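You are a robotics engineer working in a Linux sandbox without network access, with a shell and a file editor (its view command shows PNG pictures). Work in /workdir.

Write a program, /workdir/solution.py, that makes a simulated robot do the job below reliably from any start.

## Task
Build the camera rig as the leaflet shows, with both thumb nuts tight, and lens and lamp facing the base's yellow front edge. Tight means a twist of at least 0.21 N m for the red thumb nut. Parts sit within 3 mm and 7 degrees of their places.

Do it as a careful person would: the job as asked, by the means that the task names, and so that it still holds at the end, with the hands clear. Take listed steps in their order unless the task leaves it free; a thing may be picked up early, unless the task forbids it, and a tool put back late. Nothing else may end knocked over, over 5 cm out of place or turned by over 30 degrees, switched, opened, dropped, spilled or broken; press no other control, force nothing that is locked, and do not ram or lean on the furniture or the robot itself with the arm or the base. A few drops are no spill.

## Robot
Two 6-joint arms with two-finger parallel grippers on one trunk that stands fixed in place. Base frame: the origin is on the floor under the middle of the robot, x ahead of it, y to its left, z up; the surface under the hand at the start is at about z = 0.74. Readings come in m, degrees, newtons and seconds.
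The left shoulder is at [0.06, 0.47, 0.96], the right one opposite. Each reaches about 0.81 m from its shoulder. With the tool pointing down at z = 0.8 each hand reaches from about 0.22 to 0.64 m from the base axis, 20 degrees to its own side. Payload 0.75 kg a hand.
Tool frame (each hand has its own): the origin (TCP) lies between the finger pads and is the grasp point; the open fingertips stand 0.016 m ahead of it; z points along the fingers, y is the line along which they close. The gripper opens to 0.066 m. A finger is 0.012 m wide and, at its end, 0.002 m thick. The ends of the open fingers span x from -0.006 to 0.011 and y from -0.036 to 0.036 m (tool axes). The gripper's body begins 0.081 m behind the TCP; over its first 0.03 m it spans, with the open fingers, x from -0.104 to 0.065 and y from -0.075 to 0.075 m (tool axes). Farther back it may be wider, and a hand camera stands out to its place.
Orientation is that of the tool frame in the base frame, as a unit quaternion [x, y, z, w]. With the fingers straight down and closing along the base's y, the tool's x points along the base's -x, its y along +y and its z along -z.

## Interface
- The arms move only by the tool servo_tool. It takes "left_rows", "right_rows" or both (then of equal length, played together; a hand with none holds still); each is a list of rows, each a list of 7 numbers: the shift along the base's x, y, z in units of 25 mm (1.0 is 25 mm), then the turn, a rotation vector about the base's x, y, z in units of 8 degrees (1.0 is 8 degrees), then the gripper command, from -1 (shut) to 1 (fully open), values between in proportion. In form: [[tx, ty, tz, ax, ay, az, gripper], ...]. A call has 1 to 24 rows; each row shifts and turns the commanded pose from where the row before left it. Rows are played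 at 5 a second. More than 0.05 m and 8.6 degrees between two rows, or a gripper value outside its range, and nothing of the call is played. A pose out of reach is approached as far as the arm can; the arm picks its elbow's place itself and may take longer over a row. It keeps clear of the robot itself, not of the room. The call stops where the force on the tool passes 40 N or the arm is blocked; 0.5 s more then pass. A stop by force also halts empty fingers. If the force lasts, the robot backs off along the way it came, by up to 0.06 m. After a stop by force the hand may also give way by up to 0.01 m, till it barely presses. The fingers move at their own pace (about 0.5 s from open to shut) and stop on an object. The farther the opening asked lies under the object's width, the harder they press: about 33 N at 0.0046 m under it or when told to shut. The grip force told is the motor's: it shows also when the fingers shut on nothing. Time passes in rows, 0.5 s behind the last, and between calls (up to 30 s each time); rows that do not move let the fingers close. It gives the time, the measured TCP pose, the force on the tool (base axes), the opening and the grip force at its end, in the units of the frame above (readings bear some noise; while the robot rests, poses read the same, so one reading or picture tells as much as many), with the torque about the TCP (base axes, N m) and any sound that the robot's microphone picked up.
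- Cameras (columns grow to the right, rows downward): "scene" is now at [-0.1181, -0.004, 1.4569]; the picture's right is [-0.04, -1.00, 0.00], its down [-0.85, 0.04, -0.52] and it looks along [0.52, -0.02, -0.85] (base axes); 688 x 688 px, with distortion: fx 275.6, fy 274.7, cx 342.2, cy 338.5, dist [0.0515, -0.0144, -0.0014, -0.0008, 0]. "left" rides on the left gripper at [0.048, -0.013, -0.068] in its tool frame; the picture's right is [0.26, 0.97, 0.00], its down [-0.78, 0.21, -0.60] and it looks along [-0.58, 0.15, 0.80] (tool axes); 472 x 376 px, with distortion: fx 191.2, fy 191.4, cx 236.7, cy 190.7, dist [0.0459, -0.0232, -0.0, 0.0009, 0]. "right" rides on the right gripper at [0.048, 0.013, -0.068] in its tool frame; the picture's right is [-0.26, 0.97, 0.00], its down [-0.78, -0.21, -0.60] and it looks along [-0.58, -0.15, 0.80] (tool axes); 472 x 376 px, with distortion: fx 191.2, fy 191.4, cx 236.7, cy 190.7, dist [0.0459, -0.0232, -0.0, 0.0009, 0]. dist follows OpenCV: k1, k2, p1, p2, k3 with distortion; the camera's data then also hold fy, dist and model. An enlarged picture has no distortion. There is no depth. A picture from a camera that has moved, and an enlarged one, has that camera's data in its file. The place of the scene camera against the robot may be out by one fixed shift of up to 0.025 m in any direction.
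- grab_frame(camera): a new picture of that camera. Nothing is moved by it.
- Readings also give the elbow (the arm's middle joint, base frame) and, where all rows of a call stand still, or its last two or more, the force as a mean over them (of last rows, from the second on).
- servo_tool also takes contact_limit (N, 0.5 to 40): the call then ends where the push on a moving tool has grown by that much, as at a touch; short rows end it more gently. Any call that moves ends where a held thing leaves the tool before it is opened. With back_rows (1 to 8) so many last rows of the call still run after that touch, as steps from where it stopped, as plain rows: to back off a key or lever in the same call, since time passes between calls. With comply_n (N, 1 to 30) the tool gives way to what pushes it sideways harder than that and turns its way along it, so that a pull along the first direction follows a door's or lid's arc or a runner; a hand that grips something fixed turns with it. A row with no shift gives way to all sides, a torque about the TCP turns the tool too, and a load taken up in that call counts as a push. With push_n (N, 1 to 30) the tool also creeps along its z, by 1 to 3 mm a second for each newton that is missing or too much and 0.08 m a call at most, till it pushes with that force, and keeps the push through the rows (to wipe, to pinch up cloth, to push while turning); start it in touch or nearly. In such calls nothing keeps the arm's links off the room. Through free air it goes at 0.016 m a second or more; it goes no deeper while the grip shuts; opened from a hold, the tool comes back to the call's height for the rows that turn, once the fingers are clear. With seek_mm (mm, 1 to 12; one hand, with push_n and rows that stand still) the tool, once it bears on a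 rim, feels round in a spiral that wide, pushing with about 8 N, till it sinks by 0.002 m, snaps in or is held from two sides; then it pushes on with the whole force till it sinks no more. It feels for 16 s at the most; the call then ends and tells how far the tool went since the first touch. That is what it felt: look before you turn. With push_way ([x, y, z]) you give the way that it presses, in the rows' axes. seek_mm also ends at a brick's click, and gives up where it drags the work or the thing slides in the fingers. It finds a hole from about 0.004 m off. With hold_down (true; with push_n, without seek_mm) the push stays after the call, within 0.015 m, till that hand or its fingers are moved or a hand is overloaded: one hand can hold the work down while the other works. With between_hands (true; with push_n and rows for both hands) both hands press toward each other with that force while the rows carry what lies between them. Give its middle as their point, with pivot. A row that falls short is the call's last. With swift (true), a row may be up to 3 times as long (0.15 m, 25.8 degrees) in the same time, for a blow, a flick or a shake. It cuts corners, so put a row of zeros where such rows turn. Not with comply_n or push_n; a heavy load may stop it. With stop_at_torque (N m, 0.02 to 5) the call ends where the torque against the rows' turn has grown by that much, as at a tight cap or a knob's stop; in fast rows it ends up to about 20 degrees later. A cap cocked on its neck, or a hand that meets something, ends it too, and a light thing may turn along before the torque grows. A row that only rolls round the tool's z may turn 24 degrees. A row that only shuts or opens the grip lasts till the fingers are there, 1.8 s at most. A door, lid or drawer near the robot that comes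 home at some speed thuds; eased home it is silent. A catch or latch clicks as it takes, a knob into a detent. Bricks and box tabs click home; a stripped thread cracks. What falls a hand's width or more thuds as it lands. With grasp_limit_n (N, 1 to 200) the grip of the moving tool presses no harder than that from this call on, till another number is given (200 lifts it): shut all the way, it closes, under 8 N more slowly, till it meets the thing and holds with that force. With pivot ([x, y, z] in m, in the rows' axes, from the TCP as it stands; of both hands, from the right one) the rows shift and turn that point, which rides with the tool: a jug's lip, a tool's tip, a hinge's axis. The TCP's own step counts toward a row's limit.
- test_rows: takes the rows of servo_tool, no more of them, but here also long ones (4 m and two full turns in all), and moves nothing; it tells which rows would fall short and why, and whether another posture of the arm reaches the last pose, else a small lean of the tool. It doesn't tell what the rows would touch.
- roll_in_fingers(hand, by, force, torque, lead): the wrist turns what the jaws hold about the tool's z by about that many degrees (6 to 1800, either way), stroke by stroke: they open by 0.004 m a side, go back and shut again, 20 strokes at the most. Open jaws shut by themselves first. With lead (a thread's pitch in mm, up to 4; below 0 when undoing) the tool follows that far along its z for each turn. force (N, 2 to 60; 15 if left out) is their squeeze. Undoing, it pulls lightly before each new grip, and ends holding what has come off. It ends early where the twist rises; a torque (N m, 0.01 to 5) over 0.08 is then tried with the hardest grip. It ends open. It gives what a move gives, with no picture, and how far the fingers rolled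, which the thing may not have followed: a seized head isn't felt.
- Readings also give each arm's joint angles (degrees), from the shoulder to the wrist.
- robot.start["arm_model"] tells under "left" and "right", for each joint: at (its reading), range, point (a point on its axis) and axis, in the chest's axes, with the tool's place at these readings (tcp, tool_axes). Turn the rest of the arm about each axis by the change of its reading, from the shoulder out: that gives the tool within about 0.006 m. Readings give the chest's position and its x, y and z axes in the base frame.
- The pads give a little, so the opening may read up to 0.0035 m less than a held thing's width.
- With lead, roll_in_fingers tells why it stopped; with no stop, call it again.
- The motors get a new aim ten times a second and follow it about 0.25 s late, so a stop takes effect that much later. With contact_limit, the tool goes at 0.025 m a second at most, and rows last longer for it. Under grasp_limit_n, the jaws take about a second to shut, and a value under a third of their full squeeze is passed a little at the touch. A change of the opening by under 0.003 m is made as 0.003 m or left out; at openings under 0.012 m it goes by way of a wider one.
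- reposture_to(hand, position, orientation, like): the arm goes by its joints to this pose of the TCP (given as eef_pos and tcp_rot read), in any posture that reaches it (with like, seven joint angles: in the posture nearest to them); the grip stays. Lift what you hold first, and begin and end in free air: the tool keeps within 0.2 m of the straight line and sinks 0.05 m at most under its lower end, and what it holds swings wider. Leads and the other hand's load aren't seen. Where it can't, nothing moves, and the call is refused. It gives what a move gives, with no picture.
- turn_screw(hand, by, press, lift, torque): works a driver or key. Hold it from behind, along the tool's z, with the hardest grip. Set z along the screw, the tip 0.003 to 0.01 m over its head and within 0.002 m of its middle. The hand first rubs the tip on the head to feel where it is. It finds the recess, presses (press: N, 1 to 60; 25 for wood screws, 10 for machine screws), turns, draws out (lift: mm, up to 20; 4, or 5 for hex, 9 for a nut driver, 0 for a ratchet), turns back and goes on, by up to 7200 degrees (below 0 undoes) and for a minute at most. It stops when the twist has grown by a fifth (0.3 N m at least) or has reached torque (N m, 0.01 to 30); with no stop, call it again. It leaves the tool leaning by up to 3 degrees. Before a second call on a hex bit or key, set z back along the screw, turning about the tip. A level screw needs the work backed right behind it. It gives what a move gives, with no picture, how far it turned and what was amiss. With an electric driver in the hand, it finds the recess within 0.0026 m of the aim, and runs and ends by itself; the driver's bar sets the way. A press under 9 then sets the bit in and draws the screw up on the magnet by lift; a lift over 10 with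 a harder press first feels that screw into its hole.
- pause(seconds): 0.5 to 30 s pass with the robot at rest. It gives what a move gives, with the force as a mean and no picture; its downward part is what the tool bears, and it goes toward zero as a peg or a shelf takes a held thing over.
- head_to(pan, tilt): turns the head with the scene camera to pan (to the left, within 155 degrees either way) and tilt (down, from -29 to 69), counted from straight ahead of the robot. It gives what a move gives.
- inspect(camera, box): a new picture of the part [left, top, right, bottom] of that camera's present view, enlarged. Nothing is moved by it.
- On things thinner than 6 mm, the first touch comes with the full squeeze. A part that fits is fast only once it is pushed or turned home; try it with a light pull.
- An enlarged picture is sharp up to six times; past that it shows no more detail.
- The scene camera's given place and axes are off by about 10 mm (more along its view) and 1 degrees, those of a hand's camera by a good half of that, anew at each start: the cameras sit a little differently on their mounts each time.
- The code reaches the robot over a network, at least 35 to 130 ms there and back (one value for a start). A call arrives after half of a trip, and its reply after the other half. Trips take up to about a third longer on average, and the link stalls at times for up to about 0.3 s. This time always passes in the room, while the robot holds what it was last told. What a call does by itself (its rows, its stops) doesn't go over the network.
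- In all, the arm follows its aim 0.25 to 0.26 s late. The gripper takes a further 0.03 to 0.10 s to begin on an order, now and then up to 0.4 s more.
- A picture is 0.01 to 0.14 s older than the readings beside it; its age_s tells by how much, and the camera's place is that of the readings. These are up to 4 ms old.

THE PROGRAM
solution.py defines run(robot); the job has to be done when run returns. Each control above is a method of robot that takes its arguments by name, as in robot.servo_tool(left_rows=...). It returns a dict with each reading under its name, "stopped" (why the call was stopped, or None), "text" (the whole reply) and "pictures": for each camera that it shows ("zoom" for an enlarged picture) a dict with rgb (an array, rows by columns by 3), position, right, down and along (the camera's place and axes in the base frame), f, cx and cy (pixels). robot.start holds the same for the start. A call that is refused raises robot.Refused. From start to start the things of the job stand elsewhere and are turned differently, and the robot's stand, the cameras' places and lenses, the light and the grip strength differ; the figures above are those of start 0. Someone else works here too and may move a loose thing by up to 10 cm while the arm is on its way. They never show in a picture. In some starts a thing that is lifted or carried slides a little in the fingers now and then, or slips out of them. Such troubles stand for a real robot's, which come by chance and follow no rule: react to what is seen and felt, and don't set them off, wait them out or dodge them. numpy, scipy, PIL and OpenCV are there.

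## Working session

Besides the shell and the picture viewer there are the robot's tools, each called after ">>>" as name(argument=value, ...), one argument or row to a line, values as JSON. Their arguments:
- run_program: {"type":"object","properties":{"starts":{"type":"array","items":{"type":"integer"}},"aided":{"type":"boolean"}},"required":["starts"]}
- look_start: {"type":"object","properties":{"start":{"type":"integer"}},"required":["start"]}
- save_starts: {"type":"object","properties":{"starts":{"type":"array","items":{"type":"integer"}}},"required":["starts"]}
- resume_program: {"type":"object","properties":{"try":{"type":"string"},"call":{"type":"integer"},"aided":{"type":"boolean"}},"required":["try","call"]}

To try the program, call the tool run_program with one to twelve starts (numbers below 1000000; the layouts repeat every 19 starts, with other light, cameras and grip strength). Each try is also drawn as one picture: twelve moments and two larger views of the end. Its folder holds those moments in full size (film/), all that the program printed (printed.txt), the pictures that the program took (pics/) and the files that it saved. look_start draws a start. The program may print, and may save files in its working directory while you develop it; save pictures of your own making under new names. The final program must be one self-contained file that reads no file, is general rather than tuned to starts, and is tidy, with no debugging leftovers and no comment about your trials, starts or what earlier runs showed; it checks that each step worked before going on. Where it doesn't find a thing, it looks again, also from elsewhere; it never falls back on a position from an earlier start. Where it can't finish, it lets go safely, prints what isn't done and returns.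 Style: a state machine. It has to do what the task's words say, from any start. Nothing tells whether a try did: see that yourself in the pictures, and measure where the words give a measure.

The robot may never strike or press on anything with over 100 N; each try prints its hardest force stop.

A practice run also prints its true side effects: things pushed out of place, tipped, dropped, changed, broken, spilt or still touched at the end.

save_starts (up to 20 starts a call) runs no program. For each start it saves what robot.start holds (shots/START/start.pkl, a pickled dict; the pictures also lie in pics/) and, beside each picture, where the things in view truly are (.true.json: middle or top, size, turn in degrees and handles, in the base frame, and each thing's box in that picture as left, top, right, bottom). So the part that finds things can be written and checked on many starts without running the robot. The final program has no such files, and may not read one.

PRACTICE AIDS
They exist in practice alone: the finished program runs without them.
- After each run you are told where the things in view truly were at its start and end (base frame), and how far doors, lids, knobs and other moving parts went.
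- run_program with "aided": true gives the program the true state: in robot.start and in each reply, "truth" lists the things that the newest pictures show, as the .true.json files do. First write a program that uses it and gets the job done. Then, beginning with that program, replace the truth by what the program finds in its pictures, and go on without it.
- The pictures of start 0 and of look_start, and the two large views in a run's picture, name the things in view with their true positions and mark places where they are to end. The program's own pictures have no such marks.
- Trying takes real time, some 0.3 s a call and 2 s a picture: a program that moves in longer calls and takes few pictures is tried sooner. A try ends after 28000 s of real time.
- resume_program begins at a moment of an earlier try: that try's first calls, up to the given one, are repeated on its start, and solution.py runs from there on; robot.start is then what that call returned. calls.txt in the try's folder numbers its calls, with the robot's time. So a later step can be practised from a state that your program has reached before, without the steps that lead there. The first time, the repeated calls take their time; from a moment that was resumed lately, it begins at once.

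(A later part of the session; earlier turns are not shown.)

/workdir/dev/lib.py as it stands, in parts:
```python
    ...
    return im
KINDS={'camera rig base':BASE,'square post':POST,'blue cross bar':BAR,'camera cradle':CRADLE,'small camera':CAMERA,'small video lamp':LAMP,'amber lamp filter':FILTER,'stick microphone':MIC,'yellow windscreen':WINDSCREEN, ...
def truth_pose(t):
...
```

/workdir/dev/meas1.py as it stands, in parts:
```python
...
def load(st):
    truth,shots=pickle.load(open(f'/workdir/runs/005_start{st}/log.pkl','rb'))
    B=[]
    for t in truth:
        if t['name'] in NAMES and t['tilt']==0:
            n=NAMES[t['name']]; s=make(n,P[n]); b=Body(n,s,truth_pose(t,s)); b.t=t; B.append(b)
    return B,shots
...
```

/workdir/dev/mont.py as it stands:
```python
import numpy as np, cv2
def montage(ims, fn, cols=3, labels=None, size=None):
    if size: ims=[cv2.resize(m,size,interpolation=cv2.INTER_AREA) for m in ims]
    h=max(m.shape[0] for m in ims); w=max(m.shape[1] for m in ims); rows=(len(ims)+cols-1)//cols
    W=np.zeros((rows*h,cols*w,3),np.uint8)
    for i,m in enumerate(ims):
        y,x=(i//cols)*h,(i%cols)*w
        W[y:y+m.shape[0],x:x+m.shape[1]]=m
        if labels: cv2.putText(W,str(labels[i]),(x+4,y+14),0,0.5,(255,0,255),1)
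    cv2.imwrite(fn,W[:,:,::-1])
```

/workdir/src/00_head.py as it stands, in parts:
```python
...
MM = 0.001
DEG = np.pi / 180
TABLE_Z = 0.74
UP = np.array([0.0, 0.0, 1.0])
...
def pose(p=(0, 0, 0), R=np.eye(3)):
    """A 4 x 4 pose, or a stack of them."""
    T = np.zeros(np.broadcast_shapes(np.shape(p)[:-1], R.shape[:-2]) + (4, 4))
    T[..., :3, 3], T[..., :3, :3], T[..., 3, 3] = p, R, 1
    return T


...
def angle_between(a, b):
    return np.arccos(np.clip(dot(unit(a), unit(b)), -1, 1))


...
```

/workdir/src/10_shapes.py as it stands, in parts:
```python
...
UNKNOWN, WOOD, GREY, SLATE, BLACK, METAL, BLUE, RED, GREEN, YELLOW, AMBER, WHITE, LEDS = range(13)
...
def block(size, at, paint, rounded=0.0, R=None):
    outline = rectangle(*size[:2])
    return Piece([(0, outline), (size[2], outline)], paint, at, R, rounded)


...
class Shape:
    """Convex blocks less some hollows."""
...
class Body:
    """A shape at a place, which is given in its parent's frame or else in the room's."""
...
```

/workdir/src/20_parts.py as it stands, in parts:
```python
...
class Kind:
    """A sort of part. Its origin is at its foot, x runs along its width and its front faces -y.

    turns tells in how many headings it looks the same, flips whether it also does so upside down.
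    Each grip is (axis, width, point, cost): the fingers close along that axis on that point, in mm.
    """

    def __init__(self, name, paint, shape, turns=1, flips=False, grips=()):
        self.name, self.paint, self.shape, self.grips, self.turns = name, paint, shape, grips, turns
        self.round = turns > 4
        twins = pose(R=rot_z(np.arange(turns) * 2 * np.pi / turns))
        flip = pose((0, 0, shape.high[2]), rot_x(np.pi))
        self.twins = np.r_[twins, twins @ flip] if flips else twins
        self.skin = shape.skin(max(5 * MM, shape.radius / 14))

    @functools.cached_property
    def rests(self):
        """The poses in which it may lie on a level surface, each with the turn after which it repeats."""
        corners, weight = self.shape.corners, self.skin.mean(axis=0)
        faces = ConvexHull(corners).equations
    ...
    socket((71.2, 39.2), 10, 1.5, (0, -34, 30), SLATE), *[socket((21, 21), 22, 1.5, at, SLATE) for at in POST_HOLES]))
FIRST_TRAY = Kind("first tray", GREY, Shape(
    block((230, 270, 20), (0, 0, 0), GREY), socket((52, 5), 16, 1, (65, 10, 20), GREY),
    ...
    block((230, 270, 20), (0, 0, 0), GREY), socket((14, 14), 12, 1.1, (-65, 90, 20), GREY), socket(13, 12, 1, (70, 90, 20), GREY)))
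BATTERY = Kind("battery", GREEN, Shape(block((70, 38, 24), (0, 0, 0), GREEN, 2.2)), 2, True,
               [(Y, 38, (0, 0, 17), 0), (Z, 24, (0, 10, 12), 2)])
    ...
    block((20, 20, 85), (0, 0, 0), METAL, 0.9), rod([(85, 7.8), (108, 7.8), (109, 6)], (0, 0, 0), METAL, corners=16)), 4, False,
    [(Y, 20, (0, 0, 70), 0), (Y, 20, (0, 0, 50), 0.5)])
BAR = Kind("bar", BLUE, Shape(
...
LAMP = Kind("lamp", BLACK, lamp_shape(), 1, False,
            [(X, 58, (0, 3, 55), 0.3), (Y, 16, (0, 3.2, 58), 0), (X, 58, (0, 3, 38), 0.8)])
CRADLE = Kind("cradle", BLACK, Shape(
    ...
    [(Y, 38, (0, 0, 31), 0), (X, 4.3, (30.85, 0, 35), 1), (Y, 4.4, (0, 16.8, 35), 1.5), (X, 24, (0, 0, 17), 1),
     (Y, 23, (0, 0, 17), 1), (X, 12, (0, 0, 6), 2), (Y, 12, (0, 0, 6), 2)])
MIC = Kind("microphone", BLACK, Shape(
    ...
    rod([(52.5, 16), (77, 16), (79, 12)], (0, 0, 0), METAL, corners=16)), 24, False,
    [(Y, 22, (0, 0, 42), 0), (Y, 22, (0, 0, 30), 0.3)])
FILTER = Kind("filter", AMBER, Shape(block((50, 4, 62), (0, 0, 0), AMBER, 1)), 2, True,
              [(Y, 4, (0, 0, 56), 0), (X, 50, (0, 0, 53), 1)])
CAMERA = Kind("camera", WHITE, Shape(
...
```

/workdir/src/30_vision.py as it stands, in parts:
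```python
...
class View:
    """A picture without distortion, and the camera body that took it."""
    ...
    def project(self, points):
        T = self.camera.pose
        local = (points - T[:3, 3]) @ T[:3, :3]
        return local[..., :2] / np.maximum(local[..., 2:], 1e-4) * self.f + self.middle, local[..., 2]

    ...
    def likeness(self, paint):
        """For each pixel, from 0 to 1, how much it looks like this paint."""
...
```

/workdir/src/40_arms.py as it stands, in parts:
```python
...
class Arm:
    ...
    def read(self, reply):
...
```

View /workdir/pics/a.png

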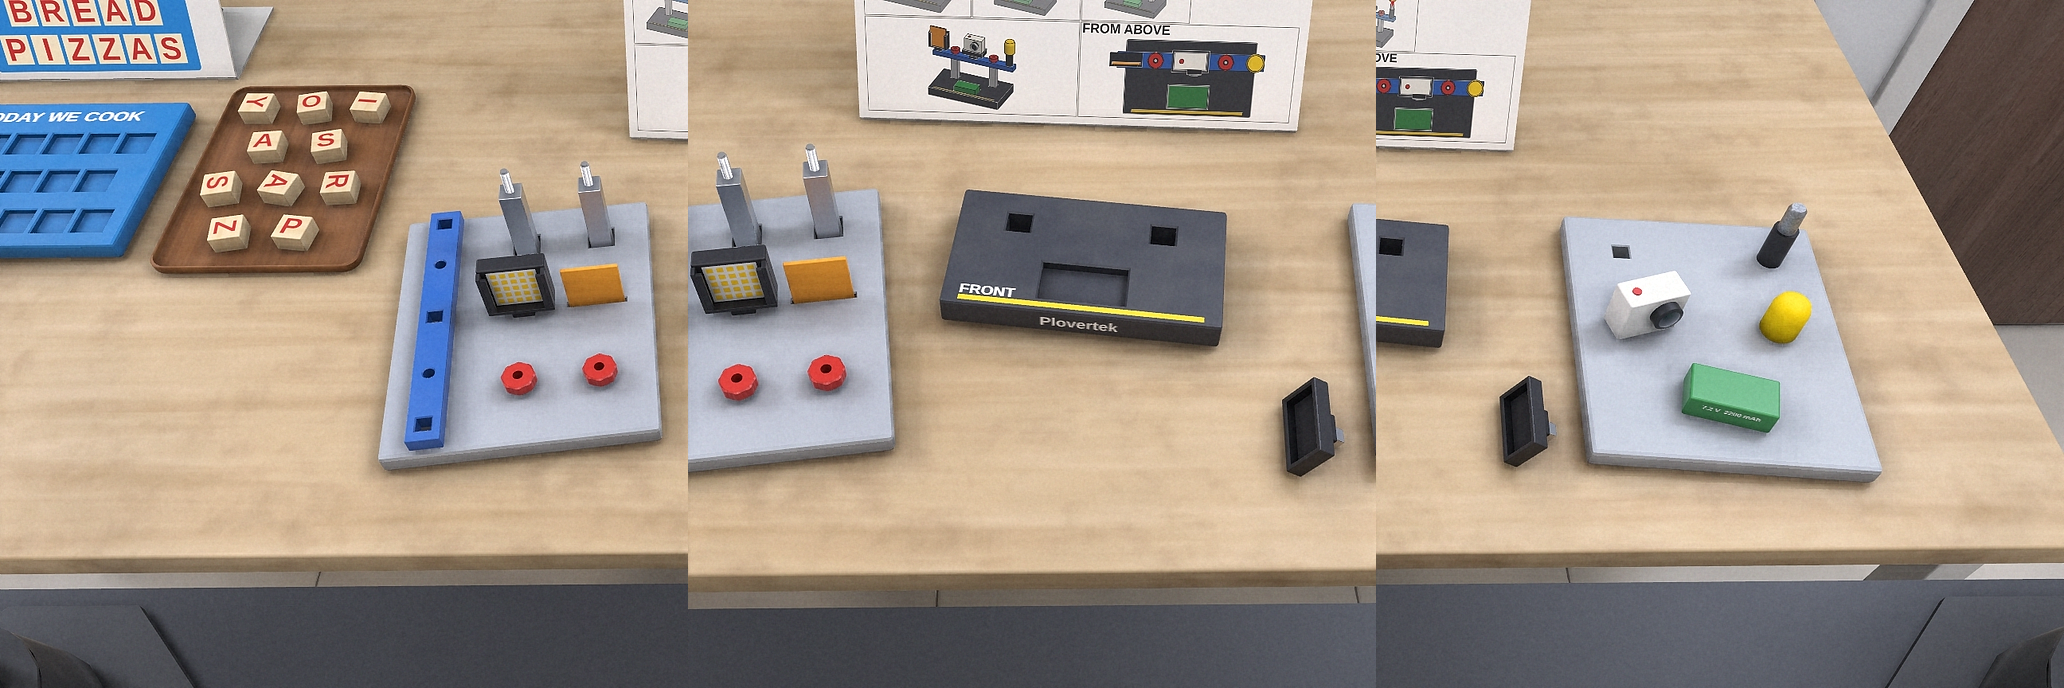

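View /workdir/pics/b.png

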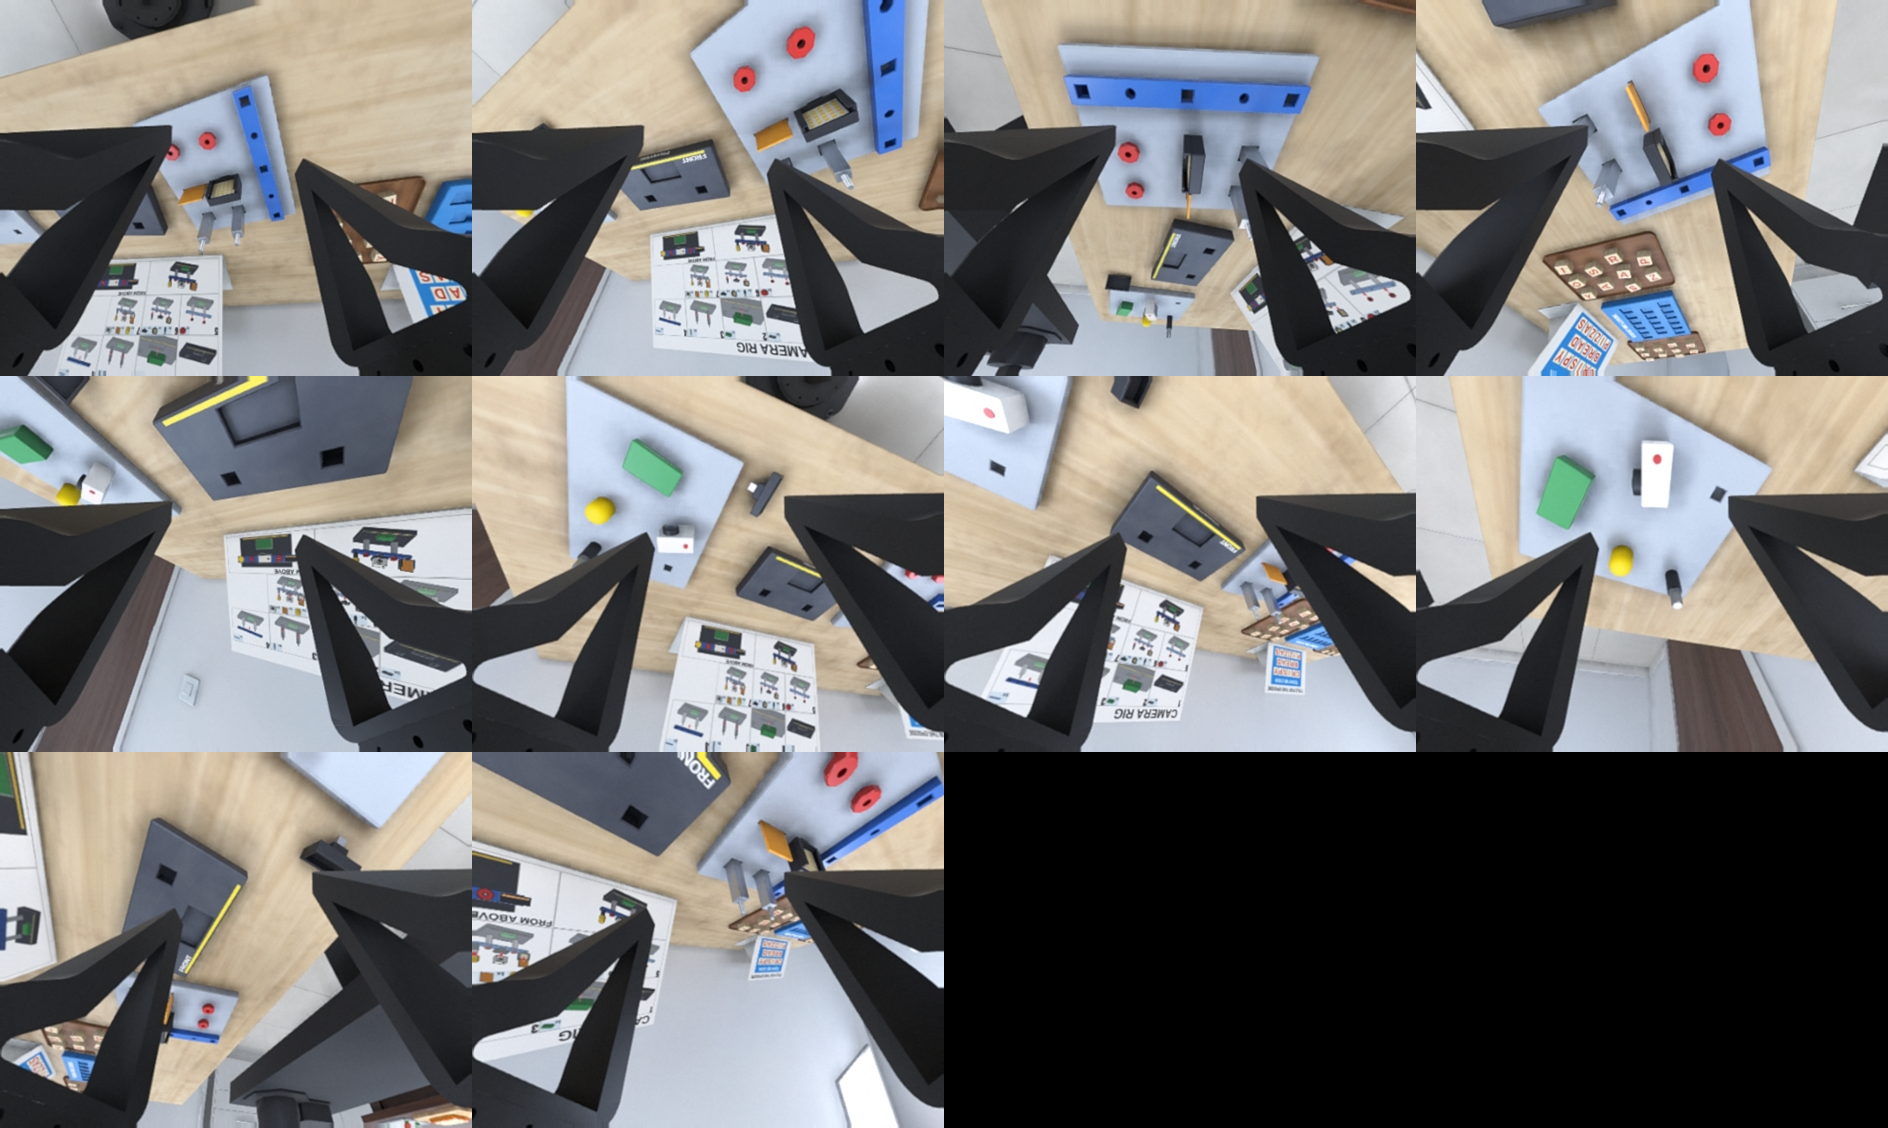

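```bash
cd /workdir && python3 - <<'E'
import re
p='src/20_parts.py'; s=open(p).read()
a=s.index('FIRST_TRAY = Kind'); b=s.index('BATTERY = Kind')
s=s[:a]+'TRAY = Kind("tray", GREY, Shape(block((230, 270, 20), (0, 0, 0), GREY)), 2)\n'+s[b:]
s=s.replace('''    Each grip is (axis, width, point, cost): the fingers close along that axis on that point, in mm.
    """

    def __init__(self, name, paint, shape, turns=1, flips=False, grips=()):
        self.name, self.paint, self.shape, self.grips, self.turns = name, paint, shape, grips, turns
''','''    Each grip is (axis, width, point, cost): the fingers close along that axis on that point, in mm.
    sunk is how deep it stands in a tray that has a hole for it.
    """

    def __init__(self, name, paint, shape, turns=1, flips=False, grips=(), sunk=0):
        self.name, self.paint, self.shape, self.grips, self.sunk = name, paint, shape, grips, sunk * MM
        self.turns = turns
''')
s=s.replace("[(Y, 20, (0, 0, 70), 0), (Y, 20, (0, 0, 50), 0.5)])","[(Y, 20, (0, 0, 66), 0), (Y, 20, (0, 0, 50), 0.5)], 16)")
s=s.replace("(X, 58, (0, 3, 38), 0.8)])","(X, 58, (0, 3, 38), 0.8)], 12)")
s=s.replace("(Y, 12, (0, 0, 6), 2)])","(Y, 12, (0, 0, 6), 2)], 12)")
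s=s.replace("(Y, 22, (0, 0, 30), 0.3)])","(Y, 22, (0, 0, 30), 0.3)], 12)")
s=s.replace("(X, 50, (0, 0, 53), 1)])","(X, 50, (0, 0, 53), 1)], 16)")
open(p,'w').write(s)
p='dev/lib.py'; s=open(p).read(); s=s.replace('FIRST_TRAY','TRAY').replace('SECOND_TRAY','TRAY'); open(p,'w').write(s)
E
cd dev; python3 - <<'E'
from lib import *
for k in set(KINDS.values()):
    print(k.name,len(k.skin),[(int(round(angle_between(T[:3,2],UP)/DEG)),int(round(angle_between(T[:3,1],UP)/DEG)),int(r/DEG)) for T,r in k.rests])
# layouts table
for n in range(19):
    t=json.load(open(f'../shots/{n}/pics/000_scene.true.json'))['things']
    d={x['name']:x for x in t}
    def f(k): 
        x=d.get(k); return '-' if x is None else '%.2f,%.2f,%4d,%2d'%(x['centre'][0],x['centre'][1],x['yaw'],x['tilt'])
    print(n,'B',f('camera rig base'),'T1',f('first gear tray'),'T2',f('second gear tray'),'Cr',f('camera cradle'),'M',f('stick microphone'))
E
```

```text
windscreen 322 [(90, 165, 360), (0, 90, 14), (180, 90, 14)]
nut 187 [(180, 90, 14), (0, 90, 14), (90, 165, 360)]
camera 750 [(90, 180, 360), (90, 0, 360), (83, 14, 360), (61, 29, 360), (178, 90, 360), (0, 90, 360), (154, 64, 360), (90, 90, 360), (90, 50, 360), (90, 90, 360)]
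lamp 942 [(90, 180, 360), (90, 0, 360), (90, 90, 360), (90, 90, 360), (164, 74, 360), (180, 90, 360), (41, 90, 360), (41, 90, 360), (0, 90, 360)]
cradle 718 [(180, 90, 180), (62, 152, 360), (90, 180, 360), (42, 90, 360), (0, 90, 180), (90, 90, 360)]
base 1656 [(180, 90, 360), (0, 90, 360), (90, 0, 360), (90, 180, 360), (90, 90, 360), (90, 90, 360)]
tray 1740 [(0, 90, 180), (180, 90, 180), (90, 90, 360), (90, 180, 360)]
filter 378 [(90, 180, 180), (90, 90, 180), (180, 90, 180)]
post 471 [(90, 180, 360), (0, 90, 90), (180, 90, 90)]
microphone 328 [(90, 165, 360), (0, 90, 14), (180, 90, 14)]
battery 650 [(180, 90, 180), (90, 180, 180), (90, 90, 180)]
bar 428 [(0, 90, 180), (90, 180, 180), (90, 90, 180)]
0 B 0.44,-0.03, 161, 0 T1 0.42,0.23,-101, 0 T2 0.44,-0.35, -90, 0 Cr 0.55,-0.48,-178, 0 M 0.62,-0.35,  91,90
1 B 0.46,-0.09, -15, 0 T1 0.45,0.16, -90, 0 T2 0.45,-0.38, -75, 0 Cr 0.58,-0.30,  21, 0 M 0.55,-0.43, -75, 0
2 B 0.52,-0.01, -93, 0 T1 0.49,0.27, -92, 0 T2 0.49,-0.30,-107, 0 Cr 0.60,-0.17, 153,61 M 0.43,-0.46, 163,90
3 B 0.53,0.03,-162, 0 T1 0.54,0.32, -81, 0 T2 0.52,-0.24, -82, 0 Cr 0.70,-0.19,-125,41 M 0.54,-0.41,   6,90
4 B 0.49,0.03,-174, 0 T1 0.49,0.30,-104, 0 T2 - Cr 0.48,-0.46,  -1,61 M 0.56,-0.37, -89, 0
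5 B 0.43,-0.09,  -3, 0 T1 0.39,0.26, -96, 0 T2 0.43,-0.36, -70, 0 Cr 0.50,-0.26, -70, 0 M 0.54,-0.39, -70, 0
6 B 0.45,-0.11,-107, 0 T1 0.44,0.18, -90, 0 T2 0.41,-0.43, -83, 0 Cr 0.59,-0.34, -81,61 M 0.51,-0.49, -83, 0
7 B 0.52,-0.04, -98, 0 T1 0.47,0.24, -83, 0 T2 - Cr 0.35,-0.21,  -5,61 M 0.53,-0.46, -95, 0
8 B 0.46,0.01, -72, 0 T1 0.45,0.31, -85, 0 T2 - Cr 0.31,-0.14, -17,90 M 0.62,-0.43, -88,90
9 B 0.43,-0.02,-118, 0 T1 0.41,0.28, -95, 0 T2 0.46,-0.32,-100, 0 Cr 0.56,-0.27,-100, 0 M 0.54,-0.40,-100, 0
10 B 0.46,-0.13, -13, 0 T1 0.45,0.15, -92, 0 T2 0.43,-0.40, -88, 0 Cr 0.56,-0.26,  94,41 M 0.58,-0.49, 179, 0
11 B 0.45,0.02, 164, 0 T1 0.44,0.32, -86, 0 T2 0.41,-0.30, -88, 0 Cr 0.49,-0.14, 176,61 M 0.61,-0.36,  91,90
12 B 0.50,-0.01, -97, 0 T1 0.46,0.31, -83, 0 T2 0.49,-0.30, -90, 0 Cr 0.62,-0.14, -76,41 M 0.60,-0.47,  -5,90
13 B 0.46,-0.05,-142, 0 T1 0.42,0.26, -87, 0 T2 0.44,-0.35, -90, 0 Cr 0.44,-0.51, -28,61 M 0.53,-0.42, -90, 0
14 B 0.43,-0.15, -92, 0 T1 0.45,0.17, -88, 0 T2 0.43,-0.50, -87, 0 Cr 0.53,-0.34, 173,61 M 0.53,-0.57, -87, 0
15 B 0.52,0.00, 136, 0 T1 0.47,0.28, -83, 0 T2 0.44,-0.29, -76, 0 Cr 0.49,-0.43,  96, 0 M 0.54,-0.34, -76, 0
16 B 0.52,-0.08, -80, 0 T1 0.49,0.21, -80, 0 T2 0.49,-0.36, -88, 0 Cr 0.67,-0.44, -99,61 M 0.58,-0.42, -88, 0
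17 B 0.45,-0.10, -67, 0 T1 0.45,0.21, -91, 0 T2 0.42,-0.39, -86, 0 Cr 0.50,-0.32, -86, 0 M 0.56,-0.55,   4,90
18 B 0.57,-0.08, -16, 0 T1 0.51,0.17, -89, 0 T2 0.54,-0.40, -90, 0 Cr 0.60,-0.56, -15,61 M 0.52,-0.56,  -1,90
```

```bash
cd /workdir && cat > src/60_bench.py <<'E'


# ---------------------------------------------------------------- the table and the things on it

class Part(Body):
    """A thing of the job; seat is the body that marks where it is to end."""

    def __init__(self, kind, carrier=None, at=(0, 0, 0)):
        super().__init__(kind.name, kind.shape)
        self.kind, self.carrier, self.seat = kind, carrier, pose(np.array(at) * MM)
        self.found, self.seated, self.doubt = False, False, None


class Plan:
    """A map of the table top, from the scene camera: where the wood is bare and where something tall stands."""

    CORNER, CELL, SIZE = np.array([0.15, -0.9]), 0.004, (200, 450)

    def __init__(self, view):
        cells = np.dstack(np.meshgrid(*map(np.arange, self.SIZE), indexing="ij"))
        pixels = view.project(np.dstack([self.CORNER + cells * self.CELL, np.full(self.SIZE, TABLE_Z)]))[0].astype(np.float32)
        wood, white = (cv2.remap(view.likeness(paint), pixels, None, cv2.INTER_LINEAR) for paint in (WOOD, WHITE))
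        self.bare = cv2.morphologyEx((wood > 0.4).astype(np.uint8), cv2.MORPH_OPEN, np.ones((3, 3), np.uint8))
        self.top = self._hull(self._pieces(self.bare)[0])
        self.white = (white > 0.3) & (self.bare == 0) & (self.top > 0)

    @staticmethod
    def _pieces(mask):
        """The connected pieces of a mask, the largest first."""
        _, labels, stats, _ = cv2.connectedComponentsWithStats(mask.astype(np.uint8), connectivity=4)
        return [labels == k for k in 1 + np.argsort(-stats[1:, cv2.CC_STAT_AREA])[:8]]

    def _hull(self, mask):
        return cv2.fillConvexPoly(np.zeros(self.SIZE, np.uint8), cv2.convexHull(cv2.findNonZero(mask.astype(np.uint8))), 1)

    def at(self, grid, points):
        cells = np.round((points[..., :2] - self.CORNER) / self.CELL).astype(int)
        return grid[tuple(np.moveaxis(np.clip(cells, 0, np.array(self.SIZE) - 1), -1, 0))]
E
cd dev; cat > t_plan.py <<'E'
from lib import *
ims=[]
for s in (20,21,22,25,26,27,29,31,33,34,35,37):
    L=pickle.load(open(f'../runs/010_start{s}/log.pkl','rb'))
    _,rgb,f,m,T,_=L['views'][0]; v=View(Body('scene',None,T),rgb,f,*m)
    P=Plan(v)
    cells = np.dstack(np.meshgrid(*map(np.arange, P.SIZE), indexing="ij"))
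    px = v.project(np.dstack([P.CORNER + cells * P.CELL, np.full(P.SIZE, TABLE_Z)]))[0].astype(np.float32)
    im=cv2.remap(rgb,px,None,1)
    mk=np.dstack([P.bare*200,P.top*100,P.white*255]).astype('uint8')
    ims+= [im[::-1,::-1],mk[::-1,::-1]]
montage(ims,'../pics/a.png',4)
E
python3 t_plan.py
```

```text
(no output)
```

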